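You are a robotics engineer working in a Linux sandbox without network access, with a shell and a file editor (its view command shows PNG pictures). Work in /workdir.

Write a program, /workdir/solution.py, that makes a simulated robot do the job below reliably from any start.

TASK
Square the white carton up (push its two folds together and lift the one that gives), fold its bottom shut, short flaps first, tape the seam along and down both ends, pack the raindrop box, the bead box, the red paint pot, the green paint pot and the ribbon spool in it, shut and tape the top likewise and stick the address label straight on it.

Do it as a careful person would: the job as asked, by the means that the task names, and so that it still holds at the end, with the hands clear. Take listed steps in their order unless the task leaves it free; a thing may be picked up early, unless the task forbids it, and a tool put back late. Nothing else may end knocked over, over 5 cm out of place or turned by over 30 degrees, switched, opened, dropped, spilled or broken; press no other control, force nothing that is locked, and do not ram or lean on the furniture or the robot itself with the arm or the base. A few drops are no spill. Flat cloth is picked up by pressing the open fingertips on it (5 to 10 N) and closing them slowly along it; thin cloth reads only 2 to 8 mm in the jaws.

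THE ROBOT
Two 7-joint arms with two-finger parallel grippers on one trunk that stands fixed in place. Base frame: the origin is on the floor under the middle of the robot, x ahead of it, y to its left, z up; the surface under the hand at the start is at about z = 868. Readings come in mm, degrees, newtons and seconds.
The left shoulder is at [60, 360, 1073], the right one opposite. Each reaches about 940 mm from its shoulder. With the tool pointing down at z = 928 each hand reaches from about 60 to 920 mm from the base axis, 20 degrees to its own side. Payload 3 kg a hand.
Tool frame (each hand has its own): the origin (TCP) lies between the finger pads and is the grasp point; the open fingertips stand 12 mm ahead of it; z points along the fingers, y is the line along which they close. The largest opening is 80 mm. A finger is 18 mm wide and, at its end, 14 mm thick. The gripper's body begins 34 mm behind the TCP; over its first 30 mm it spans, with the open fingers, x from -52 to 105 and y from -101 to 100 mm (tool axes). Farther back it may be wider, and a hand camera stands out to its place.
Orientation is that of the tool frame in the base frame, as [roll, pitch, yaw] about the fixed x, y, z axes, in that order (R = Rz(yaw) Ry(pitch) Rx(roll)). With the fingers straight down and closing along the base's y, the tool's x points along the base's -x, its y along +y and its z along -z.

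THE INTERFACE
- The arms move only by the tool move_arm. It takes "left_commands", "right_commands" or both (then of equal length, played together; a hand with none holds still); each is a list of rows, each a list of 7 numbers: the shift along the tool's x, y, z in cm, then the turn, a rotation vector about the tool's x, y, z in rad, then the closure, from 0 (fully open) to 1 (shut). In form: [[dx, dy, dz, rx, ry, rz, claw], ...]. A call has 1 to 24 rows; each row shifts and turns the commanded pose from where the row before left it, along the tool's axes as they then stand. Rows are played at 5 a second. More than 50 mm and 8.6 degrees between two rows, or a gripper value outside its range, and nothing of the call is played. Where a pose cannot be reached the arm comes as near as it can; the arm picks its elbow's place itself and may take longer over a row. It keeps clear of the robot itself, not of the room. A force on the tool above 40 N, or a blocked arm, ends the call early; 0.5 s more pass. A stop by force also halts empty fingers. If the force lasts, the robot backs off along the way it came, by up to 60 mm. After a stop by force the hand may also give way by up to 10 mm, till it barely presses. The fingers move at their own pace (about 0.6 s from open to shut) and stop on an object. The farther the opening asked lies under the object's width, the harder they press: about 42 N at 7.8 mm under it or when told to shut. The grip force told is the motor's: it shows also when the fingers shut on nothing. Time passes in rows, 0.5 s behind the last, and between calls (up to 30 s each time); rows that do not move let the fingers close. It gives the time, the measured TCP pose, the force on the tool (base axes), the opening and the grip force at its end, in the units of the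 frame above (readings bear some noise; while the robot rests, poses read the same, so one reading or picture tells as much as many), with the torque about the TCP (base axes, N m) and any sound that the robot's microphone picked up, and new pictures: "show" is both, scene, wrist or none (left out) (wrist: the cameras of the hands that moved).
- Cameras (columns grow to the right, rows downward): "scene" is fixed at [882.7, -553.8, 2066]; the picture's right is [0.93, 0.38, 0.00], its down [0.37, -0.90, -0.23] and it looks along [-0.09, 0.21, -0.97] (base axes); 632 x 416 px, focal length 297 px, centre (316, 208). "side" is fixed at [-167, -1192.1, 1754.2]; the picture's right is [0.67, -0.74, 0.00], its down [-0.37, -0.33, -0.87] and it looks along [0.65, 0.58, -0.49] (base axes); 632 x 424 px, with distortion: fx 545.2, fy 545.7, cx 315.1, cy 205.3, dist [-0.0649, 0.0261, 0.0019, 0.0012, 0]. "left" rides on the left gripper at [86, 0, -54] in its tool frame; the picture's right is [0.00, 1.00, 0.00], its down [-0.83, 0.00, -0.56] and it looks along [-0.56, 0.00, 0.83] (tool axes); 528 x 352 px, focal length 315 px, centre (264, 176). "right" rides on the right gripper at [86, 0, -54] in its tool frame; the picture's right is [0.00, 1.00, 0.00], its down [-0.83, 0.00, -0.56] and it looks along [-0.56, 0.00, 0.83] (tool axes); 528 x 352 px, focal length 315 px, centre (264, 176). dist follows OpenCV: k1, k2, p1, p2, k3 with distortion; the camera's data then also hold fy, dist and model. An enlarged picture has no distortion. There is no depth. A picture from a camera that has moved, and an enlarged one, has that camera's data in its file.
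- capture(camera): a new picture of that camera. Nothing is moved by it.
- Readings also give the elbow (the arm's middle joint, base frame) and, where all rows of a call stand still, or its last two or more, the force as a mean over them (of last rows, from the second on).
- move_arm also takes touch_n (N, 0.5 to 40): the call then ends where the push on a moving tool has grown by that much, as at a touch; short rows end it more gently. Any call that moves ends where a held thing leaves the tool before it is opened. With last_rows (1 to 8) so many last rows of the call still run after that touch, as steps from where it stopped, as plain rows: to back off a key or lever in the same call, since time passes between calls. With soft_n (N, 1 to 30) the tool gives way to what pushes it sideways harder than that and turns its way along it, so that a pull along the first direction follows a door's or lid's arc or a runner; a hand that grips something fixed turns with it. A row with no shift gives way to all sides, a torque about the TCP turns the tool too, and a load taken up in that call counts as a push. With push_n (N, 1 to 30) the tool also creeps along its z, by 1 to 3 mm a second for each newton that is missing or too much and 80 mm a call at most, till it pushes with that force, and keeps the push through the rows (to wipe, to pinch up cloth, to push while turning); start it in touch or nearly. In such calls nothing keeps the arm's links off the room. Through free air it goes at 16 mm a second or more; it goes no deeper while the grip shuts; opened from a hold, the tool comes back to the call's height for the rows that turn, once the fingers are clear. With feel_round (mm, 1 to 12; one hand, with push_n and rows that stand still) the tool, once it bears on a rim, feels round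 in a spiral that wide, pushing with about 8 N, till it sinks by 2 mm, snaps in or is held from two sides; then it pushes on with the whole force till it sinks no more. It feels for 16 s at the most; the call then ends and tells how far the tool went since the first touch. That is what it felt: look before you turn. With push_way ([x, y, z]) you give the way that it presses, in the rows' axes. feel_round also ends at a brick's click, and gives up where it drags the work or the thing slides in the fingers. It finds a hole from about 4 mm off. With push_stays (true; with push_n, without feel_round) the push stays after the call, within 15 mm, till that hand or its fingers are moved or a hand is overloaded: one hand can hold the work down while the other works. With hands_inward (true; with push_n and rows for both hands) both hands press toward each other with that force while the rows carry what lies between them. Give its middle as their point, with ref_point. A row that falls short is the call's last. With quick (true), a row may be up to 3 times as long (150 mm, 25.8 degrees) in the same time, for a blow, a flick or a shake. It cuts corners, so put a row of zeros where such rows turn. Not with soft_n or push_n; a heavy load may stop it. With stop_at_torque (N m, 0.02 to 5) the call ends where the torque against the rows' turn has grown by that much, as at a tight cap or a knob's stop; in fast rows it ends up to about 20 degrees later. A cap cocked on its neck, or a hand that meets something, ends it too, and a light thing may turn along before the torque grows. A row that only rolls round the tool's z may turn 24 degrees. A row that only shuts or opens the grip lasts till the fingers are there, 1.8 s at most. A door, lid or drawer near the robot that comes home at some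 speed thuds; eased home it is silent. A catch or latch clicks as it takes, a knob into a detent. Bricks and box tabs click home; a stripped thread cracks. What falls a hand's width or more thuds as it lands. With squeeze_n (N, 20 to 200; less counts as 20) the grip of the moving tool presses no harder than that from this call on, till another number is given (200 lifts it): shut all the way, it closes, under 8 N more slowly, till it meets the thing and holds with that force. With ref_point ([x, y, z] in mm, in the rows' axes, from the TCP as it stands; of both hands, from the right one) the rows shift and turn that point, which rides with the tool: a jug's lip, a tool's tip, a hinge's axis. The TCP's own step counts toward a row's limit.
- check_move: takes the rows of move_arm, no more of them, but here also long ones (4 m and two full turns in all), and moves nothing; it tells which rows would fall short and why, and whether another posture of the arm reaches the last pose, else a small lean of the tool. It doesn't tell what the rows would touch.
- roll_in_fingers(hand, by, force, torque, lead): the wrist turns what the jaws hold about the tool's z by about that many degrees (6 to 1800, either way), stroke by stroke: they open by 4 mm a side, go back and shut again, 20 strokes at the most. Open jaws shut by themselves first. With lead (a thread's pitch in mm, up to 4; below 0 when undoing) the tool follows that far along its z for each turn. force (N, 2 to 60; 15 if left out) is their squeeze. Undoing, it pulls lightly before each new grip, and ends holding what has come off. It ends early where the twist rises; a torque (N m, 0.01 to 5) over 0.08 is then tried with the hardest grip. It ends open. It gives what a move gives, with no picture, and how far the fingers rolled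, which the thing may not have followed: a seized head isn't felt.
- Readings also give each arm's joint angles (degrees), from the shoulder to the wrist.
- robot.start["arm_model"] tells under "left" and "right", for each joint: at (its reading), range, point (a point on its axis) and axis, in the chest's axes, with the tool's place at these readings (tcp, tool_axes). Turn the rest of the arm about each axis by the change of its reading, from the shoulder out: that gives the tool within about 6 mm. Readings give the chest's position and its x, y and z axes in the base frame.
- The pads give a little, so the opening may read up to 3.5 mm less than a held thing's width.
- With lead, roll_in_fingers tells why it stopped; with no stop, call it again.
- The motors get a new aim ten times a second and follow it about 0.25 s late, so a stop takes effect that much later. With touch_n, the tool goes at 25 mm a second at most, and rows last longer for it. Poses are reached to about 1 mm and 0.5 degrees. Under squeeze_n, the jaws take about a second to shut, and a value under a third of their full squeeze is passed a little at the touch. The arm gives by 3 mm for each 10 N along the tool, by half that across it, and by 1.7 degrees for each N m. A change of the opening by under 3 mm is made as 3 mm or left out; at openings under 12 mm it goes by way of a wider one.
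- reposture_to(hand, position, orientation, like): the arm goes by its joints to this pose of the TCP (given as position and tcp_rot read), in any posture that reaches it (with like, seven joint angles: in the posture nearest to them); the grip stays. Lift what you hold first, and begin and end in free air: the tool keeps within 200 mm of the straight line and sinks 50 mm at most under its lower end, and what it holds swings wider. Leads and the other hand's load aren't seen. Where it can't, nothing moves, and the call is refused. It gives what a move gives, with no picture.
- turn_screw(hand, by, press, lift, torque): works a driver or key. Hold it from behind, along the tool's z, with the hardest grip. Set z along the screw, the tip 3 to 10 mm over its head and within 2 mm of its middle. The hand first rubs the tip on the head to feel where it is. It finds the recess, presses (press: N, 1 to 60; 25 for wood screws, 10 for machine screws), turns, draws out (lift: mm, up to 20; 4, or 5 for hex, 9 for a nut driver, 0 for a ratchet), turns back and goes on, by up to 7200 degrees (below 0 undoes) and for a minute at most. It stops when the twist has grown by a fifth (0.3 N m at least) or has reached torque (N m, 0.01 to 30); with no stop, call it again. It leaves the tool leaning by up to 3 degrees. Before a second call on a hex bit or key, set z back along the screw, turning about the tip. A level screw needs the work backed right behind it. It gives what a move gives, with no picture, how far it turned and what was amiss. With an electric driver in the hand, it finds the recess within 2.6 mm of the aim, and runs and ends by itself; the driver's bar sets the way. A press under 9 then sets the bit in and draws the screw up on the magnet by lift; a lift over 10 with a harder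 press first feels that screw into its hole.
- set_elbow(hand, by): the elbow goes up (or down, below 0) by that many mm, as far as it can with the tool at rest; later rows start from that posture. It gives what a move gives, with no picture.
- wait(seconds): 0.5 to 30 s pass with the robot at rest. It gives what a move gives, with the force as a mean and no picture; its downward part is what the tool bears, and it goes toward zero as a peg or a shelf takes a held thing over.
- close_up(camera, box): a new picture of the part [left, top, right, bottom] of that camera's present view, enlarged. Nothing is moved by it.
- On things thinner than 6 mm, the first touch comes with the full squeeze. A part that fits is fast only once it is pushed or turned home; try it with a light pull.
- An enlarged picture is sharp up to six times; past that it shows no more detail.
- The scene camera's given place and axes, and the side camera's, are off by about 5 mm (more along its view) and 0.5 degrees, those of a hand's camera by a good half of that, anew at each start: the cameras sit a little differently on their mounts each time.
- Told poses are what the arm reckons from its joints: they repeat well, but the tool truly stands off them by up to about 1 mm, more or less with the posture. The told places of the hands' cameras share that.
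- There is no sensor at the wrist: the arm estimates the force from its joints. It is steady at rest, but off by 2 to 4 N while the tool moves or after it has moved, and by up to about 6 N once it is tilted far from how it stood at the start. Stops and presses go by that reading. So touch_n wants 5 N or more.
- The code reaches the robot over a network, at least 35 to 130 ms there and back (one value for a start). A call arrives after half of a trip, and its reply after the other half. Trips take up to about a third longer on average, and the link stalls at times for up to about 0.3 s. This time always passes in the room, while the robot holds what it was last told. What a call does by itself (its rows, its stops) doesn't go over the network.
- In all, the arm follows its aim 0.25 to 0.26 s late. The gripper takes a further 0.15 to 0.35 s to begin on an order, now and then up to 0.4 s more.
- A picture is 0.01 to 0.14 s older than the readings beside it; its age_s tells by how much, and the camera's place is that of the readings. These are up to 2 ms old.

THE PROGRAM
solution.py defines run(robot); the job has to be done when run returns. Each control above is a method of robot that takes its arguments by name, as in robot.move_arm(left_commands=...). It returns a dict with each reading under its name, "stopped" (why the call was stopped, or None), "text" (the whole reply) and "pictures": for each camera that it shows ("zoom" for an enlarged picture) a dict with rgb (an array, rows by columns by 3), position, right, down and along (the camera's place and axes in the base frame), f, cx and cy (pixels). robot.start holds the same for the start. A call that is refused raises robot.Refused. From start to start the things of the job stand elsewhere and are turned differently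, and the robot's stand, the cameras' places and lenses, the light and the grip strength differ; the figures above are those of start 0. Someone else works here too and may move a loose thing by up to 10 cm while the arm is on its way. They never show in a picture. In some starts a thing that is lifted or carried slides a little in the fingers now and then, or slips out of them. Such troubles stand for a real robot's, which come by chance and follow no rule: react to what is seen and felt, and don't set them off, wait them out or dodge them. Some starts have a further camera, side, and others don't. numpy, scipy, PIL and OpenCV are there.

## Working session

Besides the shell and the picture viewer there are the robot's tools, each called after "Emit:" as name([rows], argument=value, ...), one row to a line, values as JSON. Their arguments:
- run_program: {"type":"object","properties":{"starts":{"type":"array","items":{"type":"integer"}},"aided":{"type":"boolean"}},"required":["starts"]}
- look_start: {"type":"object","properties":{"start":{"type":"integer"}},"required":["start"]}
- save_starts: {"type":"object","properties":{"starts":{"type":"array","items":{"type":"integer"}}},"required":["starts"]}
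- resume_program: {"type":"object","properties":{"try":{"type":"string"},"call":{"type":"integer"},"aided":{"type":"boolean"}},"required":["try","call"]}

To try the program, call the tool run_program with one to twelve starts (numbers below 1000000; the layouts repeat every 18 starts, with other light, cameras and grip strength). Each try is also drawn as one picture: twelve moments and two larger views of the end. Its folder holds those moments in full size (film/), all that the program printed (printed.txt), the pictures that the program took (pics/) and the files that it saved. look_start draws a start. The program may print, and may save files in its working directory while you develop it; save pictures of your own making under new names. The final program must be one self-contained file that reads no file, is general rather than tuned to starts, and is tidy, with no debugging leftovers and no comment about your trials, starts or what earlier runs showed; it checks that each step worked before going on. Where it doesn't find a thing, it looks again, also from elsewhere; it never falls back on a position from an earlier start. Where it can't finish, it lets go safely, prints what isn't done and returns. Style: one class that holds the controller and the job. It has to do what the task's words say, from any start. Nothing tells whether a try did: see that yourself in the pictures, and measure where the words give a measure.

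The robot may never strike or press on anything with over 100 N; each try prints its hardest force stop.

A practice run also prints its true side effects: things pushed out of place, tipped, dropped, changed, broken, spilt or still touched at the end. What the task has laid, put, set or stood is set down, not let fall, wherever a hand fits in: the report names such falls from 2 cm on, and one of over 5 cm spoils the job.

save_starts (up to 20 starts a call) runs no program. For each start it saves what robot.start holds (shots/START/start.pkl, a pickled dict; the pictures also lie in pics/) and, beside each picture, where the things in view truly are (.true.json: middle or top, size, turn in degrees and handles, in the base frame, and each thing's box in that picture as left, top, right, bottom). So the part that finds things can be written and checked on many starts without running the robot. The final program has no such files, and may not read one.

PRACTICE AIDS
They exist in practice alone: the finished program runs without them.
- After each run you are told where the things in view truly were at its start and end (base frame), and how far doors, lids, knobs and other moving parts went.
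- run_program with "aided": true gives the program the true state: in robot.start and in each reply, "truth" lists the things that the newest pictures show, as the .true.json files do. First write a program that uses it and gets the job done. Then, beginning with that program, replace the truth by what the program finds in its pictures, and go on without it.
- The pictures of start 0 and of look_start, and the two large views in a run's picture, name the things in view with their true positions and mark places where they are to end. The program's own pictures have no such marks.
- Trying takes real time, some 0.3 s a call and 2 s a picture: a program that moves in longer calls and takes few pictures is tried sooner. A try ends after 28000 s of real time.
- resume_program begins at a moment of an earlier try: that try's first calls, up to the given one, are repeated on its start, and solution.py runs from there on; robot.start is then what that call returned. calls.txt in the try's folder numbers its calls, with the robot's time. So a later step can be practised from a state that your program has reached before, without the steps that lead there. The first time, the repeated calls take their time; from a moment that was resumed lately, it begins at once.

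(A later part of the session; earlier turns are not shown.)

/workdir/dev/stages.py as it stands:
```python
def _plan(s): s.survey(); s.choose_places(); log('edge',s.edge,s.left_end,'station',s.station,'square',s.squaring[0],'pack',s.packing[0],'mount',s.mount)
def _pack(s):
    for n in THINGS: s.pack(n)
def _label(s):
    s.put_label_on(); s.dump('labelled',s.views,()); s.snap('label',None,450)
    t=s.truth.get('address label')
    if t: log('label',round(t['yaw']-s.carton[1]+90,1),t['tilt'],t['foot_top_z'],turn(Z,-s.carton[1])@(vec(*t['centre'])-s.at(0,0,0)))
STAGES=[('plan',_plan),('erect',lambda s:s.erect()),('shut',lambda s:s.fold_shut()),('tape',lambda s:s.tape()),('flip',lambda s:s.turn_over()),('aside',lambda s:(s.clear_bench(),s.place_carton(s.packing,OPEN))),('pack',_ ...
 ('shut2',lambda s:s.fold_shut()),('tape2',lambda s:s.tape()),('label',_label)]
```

View /workdir/pics/s.png

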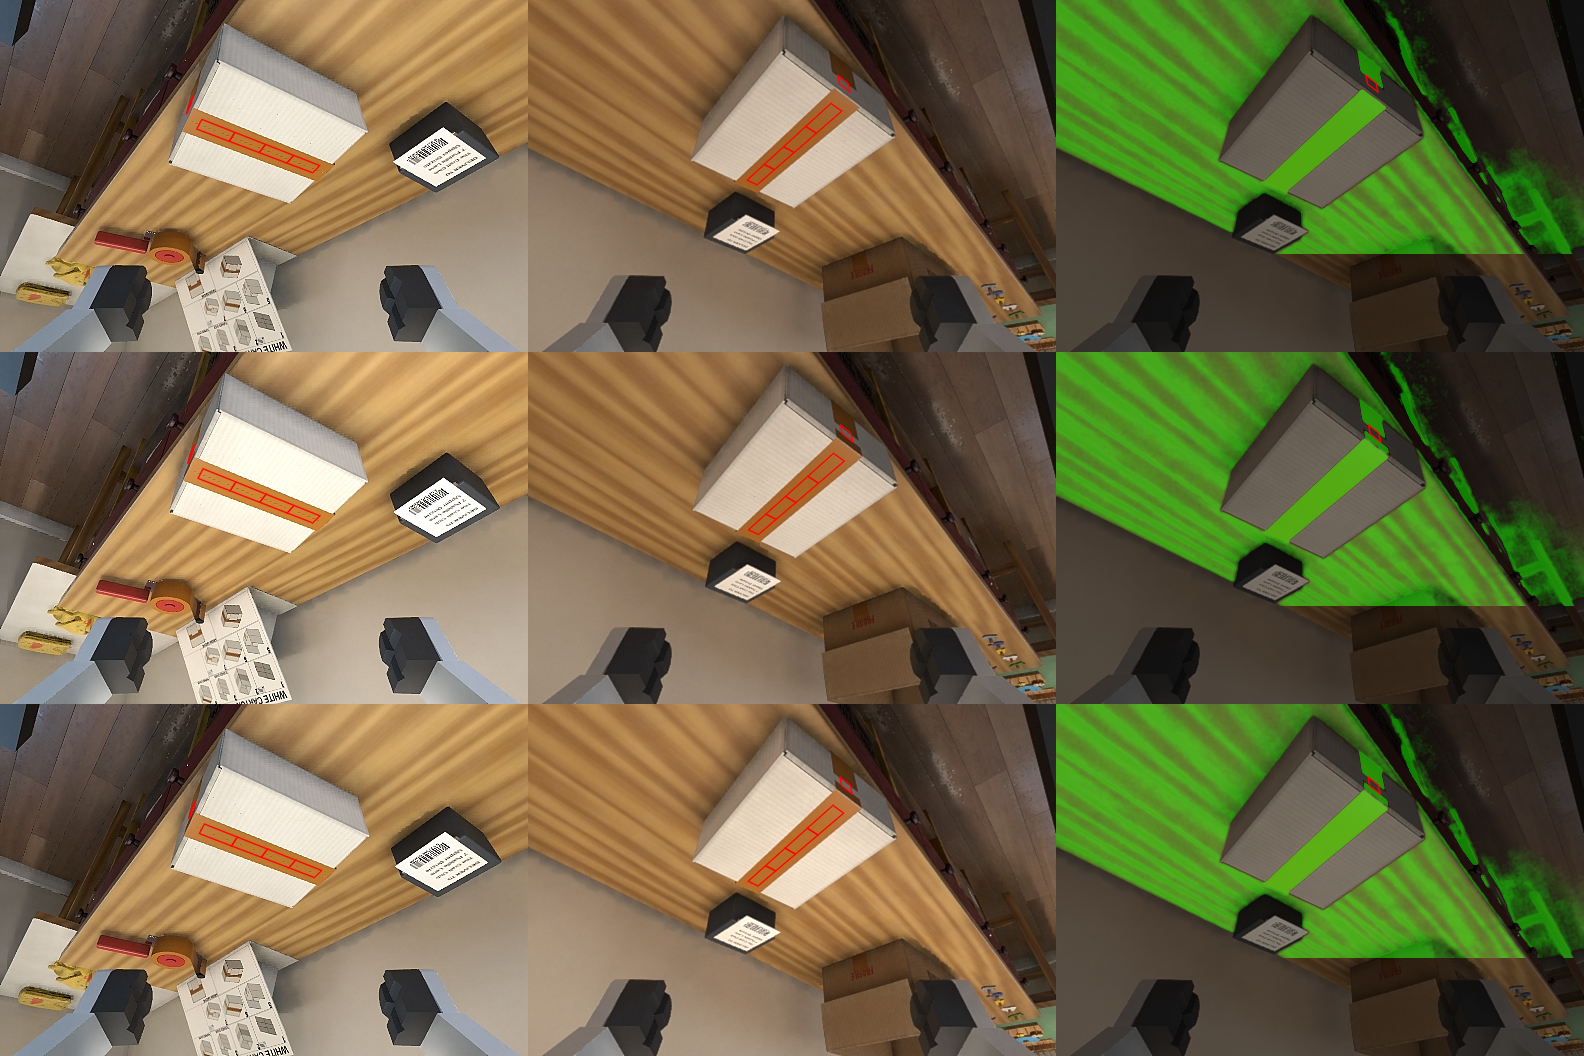

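```bash
cd /workdir/dev; ls; wc -l head.py job.py job2.py see.py aid.py stages.py
```

```text
G
L
S
T
aid.bak
aid.py
b.py
bak
e1.py
e10.py
e11.py
e12.py
e13.py
e14.py
e15.py
e16.py
e17.py
e18.py
e19.py
e2.py
e3.py
e4.py
e5.py
e6.py
e7.py
e8.py
e9.py
g3.py
gs.py
gs2.py
gun.py
gunmeas.py
handview.py
head.py
job.py
job2.py
kin.py
lib.py
maps.py
mk.sh
ov.py
pv.py
see.py
sheet.py
st.py
stages.bak
stages.keep
stages.py
sub.py
t1.py
t2.py
v1.py
v2.py
v3.py
v4.py
v5.py
v6.py
v7.py
v8.py
v9.py
w1.py
w1b.py
w2.py
w3.py
w4.py
  414 head.py
  622 job.py
  157 job2.py
  265 see.py
  122 aid.py
    9 stages.py
 1589 total
```

```bash
cd /workdir/dev; cat head.py
```

```text
"""Makes up a flat carton, packs five things in it, tapes it shut and labels it.

Lengths are in mm, angles in degrees, forces in N, all in the robot's base frame unless
they go through `at`, which takes the standing carton's frame: origin on the bench under
its middle, x along the seam away from the robot, y to the left, z up.
"""
import contextlib
import itertools
import math
from types import SimpleNamespace

import cv2
import numpy as np
from scipy import ndimage, optimize
from scipy.spatial.transform import Rotation

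X, Y, Z = np.eye(3)


def vec(*values):
    return np.array(values, float)


def norm(v):
    return float(np.linalg.norm(v))


def turn(axis, degrees):
    return Rotation.from_rotvec(axis * math.radians(degrees)).as_matrix()


def sincos(degrees):
    return math.sin(math.radians(degrees)), math.cos(math.radians(degrees))


def wrap(degrees, period=360):
    return (degrees + period / 2) % period - period / 2


def frame(z, x):
    """Tool orientation with the fingers along z and the camera on the side of x."""
    return np.column_stack([x, np.cross(z, x), z])


def down(yaw=0):
    """Fingers straight down; at yaw 0 the camera is on the robot's side."""
    return turn(Z, yaw) @ frame(-Z, -X)


def outline(middle, yaw, x0, x1, y0, y1):
    """Corners, seen from above, of a rectangle that is given in a turned frame."""
    corners = np.array([[x0, y0], [x1, y0], [x1, y1], [x0, y1]], float)
    return corners @ turn(Z, yaw)[:2, :2].T + middle[:2]


def around(p, reach):
    return p[0] - reach, p[0] + reach, p[1] - reach, p[1] + reach


def gap(a, b):
    """Room between two rectangles; below zero where they overlap."""
    sides = np.array([a[1] - a[0], a[3] - a[0], b[1] - b[0], b[3] - b[0]])
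    sides /= np.linalg.norm(sides, axis=1, keepdims=True)
    pa, pb = a @ sides.T, b @ sides.T
    return float(np.maximum(pa.min(0) - pb.max(0), pb.min(0) - pa.max(0)).max())


def block(middle, yaw, box, z0, z1):
    """Corners of a block that stands on `outline(middle, yaw, *box)`."""
    return np.array([(*corner, z) for corner in outline(middle, yaw, *box) for z in (z0, z1)])


def drum(middle, radius, z0, z1):
    return np.array([(*(middle[:2] + radius * vec(*sincos(angle))), z)
                     for angle in range(0, 360, 18) for z in (z0, z1)])


def project(view, points):
    seen = (points - view.eye) @ view.axes.T
    return seen[..., :2] / np.maximum(seen[..., 2:], 20) * view.focus + view.centre


def sample(view, image, points):
    """The image's values at a grid of points; zero outside it."""
    where = project(view, points).astype(np.float32)
    return cv2.remap(image, where[..., 0], where[..., 1], cv2.INTER_LINEAR)


def shade(view, colour):
    """From 0 to 1, how much each pixel has that colour."""
    red, blue, light = view.red, view.blue, view.light
    margins = {
        "white": lambda: (blue - red + 0.42, 0.25 - blue + red, 0.25 - abs(red), (light + 1.2) / 3),
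        "paper": lambda: (blue - red + 0.42, 0.25 - blue + red, 0.25 - abs(red), (light + 0.3) / 3),
        "dark": lambda: (blue - red + 0.42, 0.25 - abs(red), (-0.55 - light) / 3),
        "wood": lambda: (red - 0.1, 0.45 - red, -0.15 - blue, (light + 0.9) / 3),
        "brown": lambda: (red - 0.1, 0.5 - red, -0.15 - blue, (-0.4 - light) / 2),
        "tape": lambda: (red - 0.2, -0.2 - blue),
        "blue": lambda: (blue - red - 0.45,),
        "green": lambda: (-0.1 - red, -0.15 - blue),
        "pink": lambda: (red - 0.2, blue - 0.04 * red, (light + 0.9) / 3),
        "red": lambda: (red - 0.62 + 0.25 * light, blue + 0.5 * red, 0.04 * red - blue, (light + 1.2) / 3),
        "orange": lambda: (2 * (red - np.clip(0.39 - 0.35 * light, 0.3, 0.5)), -0.65 * red - blue,
                           blue + 1.8 * red, (light + 1) / 3)}[colour]()
    return np.clip(0.5 + 8 * np.minimum.reduce(margins), 0, 1) * view.free


def cover(views, scores, solids):
    """Sum and mean of the scores under the silhouettes of convex solids."""
    total, area = 0, 1
    for view, score in zip(views, scores):
        mask = np.zeros(score.shape, np.uint8)
        for solid in solids:
            cv2.fillConvexPoly(mask, cv2.convexHull((project(view, solid) * 16).astype(np.int32)), 1, shift=4)
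        mask[FINGER_ROW:] = 0
        count = cv2.countNonZero(mask)
        total, area = total + cv2.mean(score, mask)[0] * count, area + count
    return total, total / area


def share(views, colour, solids):
    """How much of the solids' silhouettes has that colour."""
    return cover(views, [shade(view, colour) for view in views], solids)[1]


def fit(views, colours, shape, guesses, steps):
    """Parameters that lay the silhouettes of `shape` over the colours, given with their weights."""
    scores = [np.minimum(sum(weight * shade(view, colour) for colour, weight in colours.items()), 2) - 1
              for view in views]

    def misfit(params):
        return -cover(views, scores, shape(params))[0]

    best = min((vec(*guess) for guess in guesses), key=misfit)
    for scale in (1, 0.5, 0.15):
        simplex = best + np.vstack([np.zeros(len(best)), np.diag(steps) * scale])
        best = optimize.minimize(misfit, best, method="Nelder-Mead", options={
            "initial_simplex": simplex, "xatol": 0.1, "fatol": 1, "maxfev": 60 * len(best), "adaptive": True}).x
    return best


BENCH = 868.0
HANDS = ("left", "right")
SIDE = {"left": 1, "right": -1}
SHOULDER = {"left": vec(60, 360, 1073), "right": vec(60, -360, 1073)}
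PARKED = [-12.0, -38.0, -4.0, 131.0, -3.0, 87.0, -16.0]     # joint angles
ELBOW_OUT = [-65.0, 15.0, 35.0, 90.0, -10.0, 77.0, -45.0]   # keeps the taping arm off the other hand
TIP = 12                # from the TCP to the fingertips
CAMERA = vec(86, 0, -54)                # a hand's camera in its tool frame
CAMERA_PITCH = 34                       # how far it looks across the fingers
PAD_CORNER = vec(3, 39.5, 14)           # what it sees of an open finger's black pad
FINGER_ROW = 254                        # below this row the fingers are in its picture

HALF_LONG, HALF_WIDE = 118.5, 103.5     # the squared carton's outer faces from its middle
SHORT_HINGE, LONG_HINGE = 116.7, 101.7  # the flaps' hinges from its middle
FLAP = 100
FLAP_GRIP = 65                          # from a flap's hinge to the TCP, with the palm on its edge
TOP_UPTURNED, TOP_UPRIGHT = 192, 93.8   # height of the long flaps' hinges
FLOOR = 7.5                             # height of the upright carton's inside
OVER_FLAPS = BENCH + 244                # what hangs in the jaws there clears the open carton
LOWEST = 32                             # any lower over it, the wrist would bear on the flaps
PINCH = 157                             # height at which the lying tube is pinched
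TURN_PINCH = 70                         # and the carton, from its bottom, to turn it over
OPEN, SPLAYED, AJAR = (0, 0, 0, 0), (-17, -17, 0, 0), (47, 47)     # flap angles, long ones first
FLAT = (-146, 146, -315, 115)           # the flat carton about its front wall's middle

GUN_GRIP = vec(-40, -17, 1)             # gun's frame: x to its nose, y to its roll's side
GUN_HAND = turn(Y, 15) @ down()         # leaning to the nose keeps both carton ends in reach
GUN_ROLLER = vec(142, -48, 0)
GUN_ROLL = vec(37, 11, 0)
GUN_TOE = vec(147, -54, -29)
GUN_HANDLE = 22         # between the jaws
ON_END = HALF_LONG + 12                 # the roller's axle when it touches an end wall
ROLLING = 9             # the force on it
TAPE_END = 58           # how far the tape runs down each end
LABEL_PLACE = 51        # from the seam to the label's middle
LABEL_HEIGHT = 75       # on its feeder
LABEL, FEEDER = (-60, 60, -46, 46), (-37, 83, -60, 60)      # both about the label's middle

COLOURS = {"raindrop box": "blue", "bead box": "orange", "red paint pot": "red",
           "green paint pot": "green", "ribbon spool": "pink"}
# name: (width, length, height, round)
THINGS = {"raindrop box": (50, 80, 32, False), "bead box": (45, 60, 35, False),
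          "red paint pot": (40, 40, 45, True), "green paint pot": (40, 40, 45, True),
          "ribbon spool": (48, 48, 26, True)}
# The hand fits only into the carton's middle, so the spool rides on the raindrop box.
# name: (TCP in the carton, its yaw, height under the thing, grasp's turn on it, its shift along it)
PACKED = {"raindrop box": ((0, -42), -90, 0, 0, 14), "bead box": ((0, 42), 90, 0, 90, 13),
          "red paint pot": ((24, 9), 45, 0, 0, 0), "green paint pot": ((-24, 9), 135, 0, 0, 0),
          "ribbon spool": ((0, -42), -90, 32, 0, 0)}


def spare(hand, p, along=-Z):
    """How much farther the arm could stretch with its TCP at p and its fingers along that way."""
    wrist = p - 207 * along - SHOULDER[hand]
    ahead = float(wrist @ along)
    return 715 - math.hypot(ahead, norm(wrist - ahead * along) - 88)


def in_reach(hand, p, along=-Z):
    """p, or a point nearer the shoulder that the hand reaches."""
    back = (SHOULDER[hand] - p) * vec(1, 1, 0)
    return next((q for q in (p + back * k for k in np.arange(0, 1, 0.01)) if spare(hand, q, along) > 8), p)


def azimuth(hand, p):
    """The direction from that hand's shoulder to p."""
    arm = p - SHOULDER[hand]
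    return math.degrees(math.atan2(arm[1], arm[0]))


class Stuck(Exception):
    """A step did not work and the job cannot go on."""


class Packer:
    def __init__(self, robot):
        self.robot = robot
        self.reply = robot.start
        self.aim = {hand: self.pose(hand) for hand in HANDS}
        self.opening = {hand: self.width(hand) for hand in HANDS}
        self.heard = ""
        self.mount = {hand: np.zeros(3) for hand in HANDS}      # the cameras' offsets
        self.wood = {hand: vec(190, 146, 94) for hand in HANDS}  # the bench's colour in them
        self.edge = None        # x of the bench's front edge
        self.left_end = None    # y up to which the bench is free of the brown box
        self.flat = None        # places are (point, yaw)
        self.gun = None
        self.label = None
        self.things = {}        # those still on the bench
        self.squaring = None    # where the carton is squared up, taped and packed
        self.station = None
        self.packing = None
        self.carton = None
        self.top = None         # height of its long flaps' hinges
        self.flaps = OPEN       # angles of the flaps that stand up
        self.skew = 0           # how far it is out of square
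        self.pinch_half = None  # from its middle to the fingertips, while it is pinched
        self.views = []         # the last pictures of it
        self.way_back = []      # for the tape gun, from where it is at work

    # ------------------------------------------------------------------ moving

    def pose(self, hand):
        angles = self.reply[hand + "_tcp_rot"]
        return (vec(*self.reply[hand + "_position"]),
                Rotation.from_euler("xyz", angles, degrees=True).as_matrix())

    def force(self, hand):
        return vec(*self.reply[hand + "_ft_force"])

    def width(self, hand):
        return self.reply[hand + "_gripper_width"]

    def holds(self, hand, span):
        return span - 7.5 < self.width(hand) < span + 6

    def rows(self, ways, mm, deg):
        """Cuts way points (position, orientation, opening; None keeps) into rows."""
        now = {hand: (*self.aim[hand], self.opening[hand]) for hand in ways}
        rows = {hand: [] for hand in ways}
        ends = {hand: [] for hand in ways}
        for i in range(max(map(len, ways.values()))):
            legs = {}
            for hand, way in ways.items():
                asked = tuple(way[min(i, len(way) - 1)]) + (None, None)
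                goal = tuple(old if new is None else new for old, new in zip(now[hand], asked))
                twist = Rotation.from_matrix(now[hand][1].T @ goal[1]).as_rotvec()
                legs[hand] = goal, goal[0] - now[hand][0], twist
            count = max(max(math.ceil(norm(shift) / mm - 1e-6), 1,
                            math.ceil(math.degrees(norm(twist)) / deg - 1e-6))
                        for _, shift, twist in legs.values())
            for hand, (goal, shift, twist) in legs.items():
                p, R, _ = now[hand]
                for _ in range(count):
                    step = R.T @ shift / count / 10
                    rows[hand].append([*map(float, step), *map(float, twist / count),
                                       float(np.clip(1 - goal[2] / 80, 0, 1))])
                    p, R = p + shift / count, R @ Rotation.from_rotvec(twist / count).as_matrix()
                    ends[hand].append((p, R, goal[2]))
                now[hand] = goal
        return rows, ends

    def move(self, mm=40, deg=8, options=None, **ways):
        """Leads one hand or both through way points; tells whether they got there."""
        rows, ends = self.rows(ways, mm, deg)
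        count = len(next(iter(rows.values())))
        for first in range(0, count, 24):
            commands = {hand + "_commands": rows[hand][first:first + 24] for hand in ways}
            self.reply = self.robot.move_arm(**commands, **(options or {}))
            self.heard += self.reply.get("heard") or ""
            failed = bool(self.reply["stopped"]) or "short by" in self.reply["text"]
            for hand in ways:
                p, R, self.opening[hand] = ends[hand][min(first + 24, count) - 1]
                self.aim[hand] = p, R
            if failed:
                self.settle(*(HANDS if self.reply["stopped"] else ways))
                return False
        return True

    def must(self, mm=40, deg=8, **ways):
        if not self.move(mm, deg, **ways):
            raise Stuck(self.reply["stopped"] or "a place is out of reach")

    def attempt(self, *steps):
        """Tells whether the steps went through."""
        try:
            for step in steps:
                step()
        except (Stuck, self.robot.Refused) as trouble:
            print("Setback:", trouble)
            return False
        return True

    def shift(self, mm=40, **steps):
        self.must(mm, **{hand: [(self.aim[hand][0] + step,)] for hand, step in steps.items()})

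    def rise(self, hand, z):
        """Up to that height: straight as far as the arm reaches, then toward the shoulder."""
        p, R = self.aim[hand]
        way = [(in_reach(hand, vec(p[0], p[1], height), R[:, 2]),) for height in np.linspace(p[2], z, 4)[1:]]
        return p[2] > z - 10 or self.move(mm=25, **{hand: way})

    def descend(self, hand, p):
        """Down to p, the last part gently; tells whether the way was free."""
        if self.aim[hand][0][2] > p[2] + 70 and not self.move(mm=25, **{hand: [(p + 60 * Z,)]}):
            return False
        return self.move(mm=12, options={"touch_n": 12}, **{hand: [(p,)]})

    def settle(self, *hands):
        """Takes the measured poses as the commanded ones, as the robot does after a stop."""
        for hand in hands:
            self.aim[hand] = self.pose(hand)

    def jaws(self, hand, opening):
        self.must(**{hand: [(None, None, opening)] * 4})

    def feel(self, hand, way, newtons, limit, step=1.5):
        """Creeps along `way` till the push has grown by `newtons`; tells how far it went."""
        before, gone = self.force(hand), 0
        while gone < limit:
            self.shift(**{hand: way * step})
            gone += step
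            if (before - self.force(hand)) @ way >= newtons:
                return gone
        return None

    def heading(self, hand):
        """Yaw of a hand that points down, unwound by the wrist's last joint."""
        p, R = self.aim[hand]
        wound = azimuth(hand, p) + SIDE[hand] * self.reply[hand + "_joint angles"][6]
        return wound + wrap(math.degrees(math.atan2(-R[0, 1], R[1, 1])) - wound)

    def unwound(self, hand, p, yaw):
        """The same yaw within the wrist's range at p, and the room left to its ends."""
        middle = azimuth(hand, p) - SIDE[hand] * 45
        return middle + wrap(yaw - middle), 164 - abs(wrap(yaw - middle))

    def swing(self, hand, p, yaw, opening=None):
        """Way points to p, with the fingers down, turning the way that the wrist can."""
        start, first = self.aim[hand][0], self.heading(hand)
        last = self.unwound(hand, p, yaw)[0]
        parts = max(1, math.ceil(abs(last - first) / 75))
        return [(start + (p - start) * k / parts, down(first + (last - first) * k / parts), opening)
                for k in range(1, parts + 1)]

    def travel(self, hand, p, yaw, opening=None):
        """Takes a hand over p with its fingers down, high enough to pass all that is on the bench."""
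        low = self.carton is None and max(p[1], self.aim[hand][0][1]) < self.left_end - 135
        z = BENCH + 125 if low else OVER_FLAPS
        if not self.rise(hand, z) and self.reply["stopped"]:
            return False
        return self.move(mm=35, **{hand: self.swing(hand, in_reach(hand, vec(p[0], p[1], z)), yaw, opening)})

    def reposture(self, hand, p, R, like):
        angles = Rotation.from_matrix(R).as_euler("xyz", degrees=True)
        with contextlib.suppress(self.robot.Refused):
            self.reply = self.robot.reposture_to(hand=hand, position=p.tolist(), orientation=angles.tolist(), like=like)
        self.settle(hand)

    def park(self, *hands):
        """Takes hands that are clear of things up and aside, into a plain posture."""
        homes = {hand: vec(380, 480 * SIDE[hand], 1230) for hand in hands}
        homes = {hand: home for hand, home in homes.items() if norm(self.aim[hand][0] - home) > 5}
        for hand in homes:
            self.rise(hand, 1160)
        if homes:
            self.move(mm=48, **{hand: self.swing(hand, home, 0) for hand, home in homes.items()})
        for hand, home in homes.items():
            if np.abs(vec(*self.reply[hand + "_joint angles"]) - PARKED).max() > 15:
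                self.reposture(hand, home, down(), PARKED)
            elif norm(self.pose(hand)[0] - self.aim[hand][0]) > 2.5:
                self.settle(hand)

    def withdraw(self):
        """After a setback: sets down what is pinched between the hands, draws them back and parks them."""
        if self.pinch_half:
            sink = self.aim["left"][0][2] - BENCH - TURN_PINCH
            self.move(mm=10, options={"touch_n": 6}, **{hand: [(self.aim[hand][0] - sink * Z,)] for hand in HANDS})
            self.pinch_half = None
        for hand in HANDS:
            p, R = self.aim[hand]
            self.move(mm=15, **{hand: [(None, None, max(self.opening[hand], 20))] * 3 + [(p - 60 * R[:, 2],)]})
        self.park(*HANDS)

    def at(self, x, y, z, R=None, opening=None, back=0):
        """Way point in the carton's frame, z from the long flaps' hinges."""
        middle, yaw = self.carton
        M = turn(Z, yaw)
        p = vec(middle[0], middle[1], BENCH + self.top) + M @ vec(x, y, z)
        if R is None:
            return p
        return p - back * (M @ R)[:, 2], M @ R, opening
```

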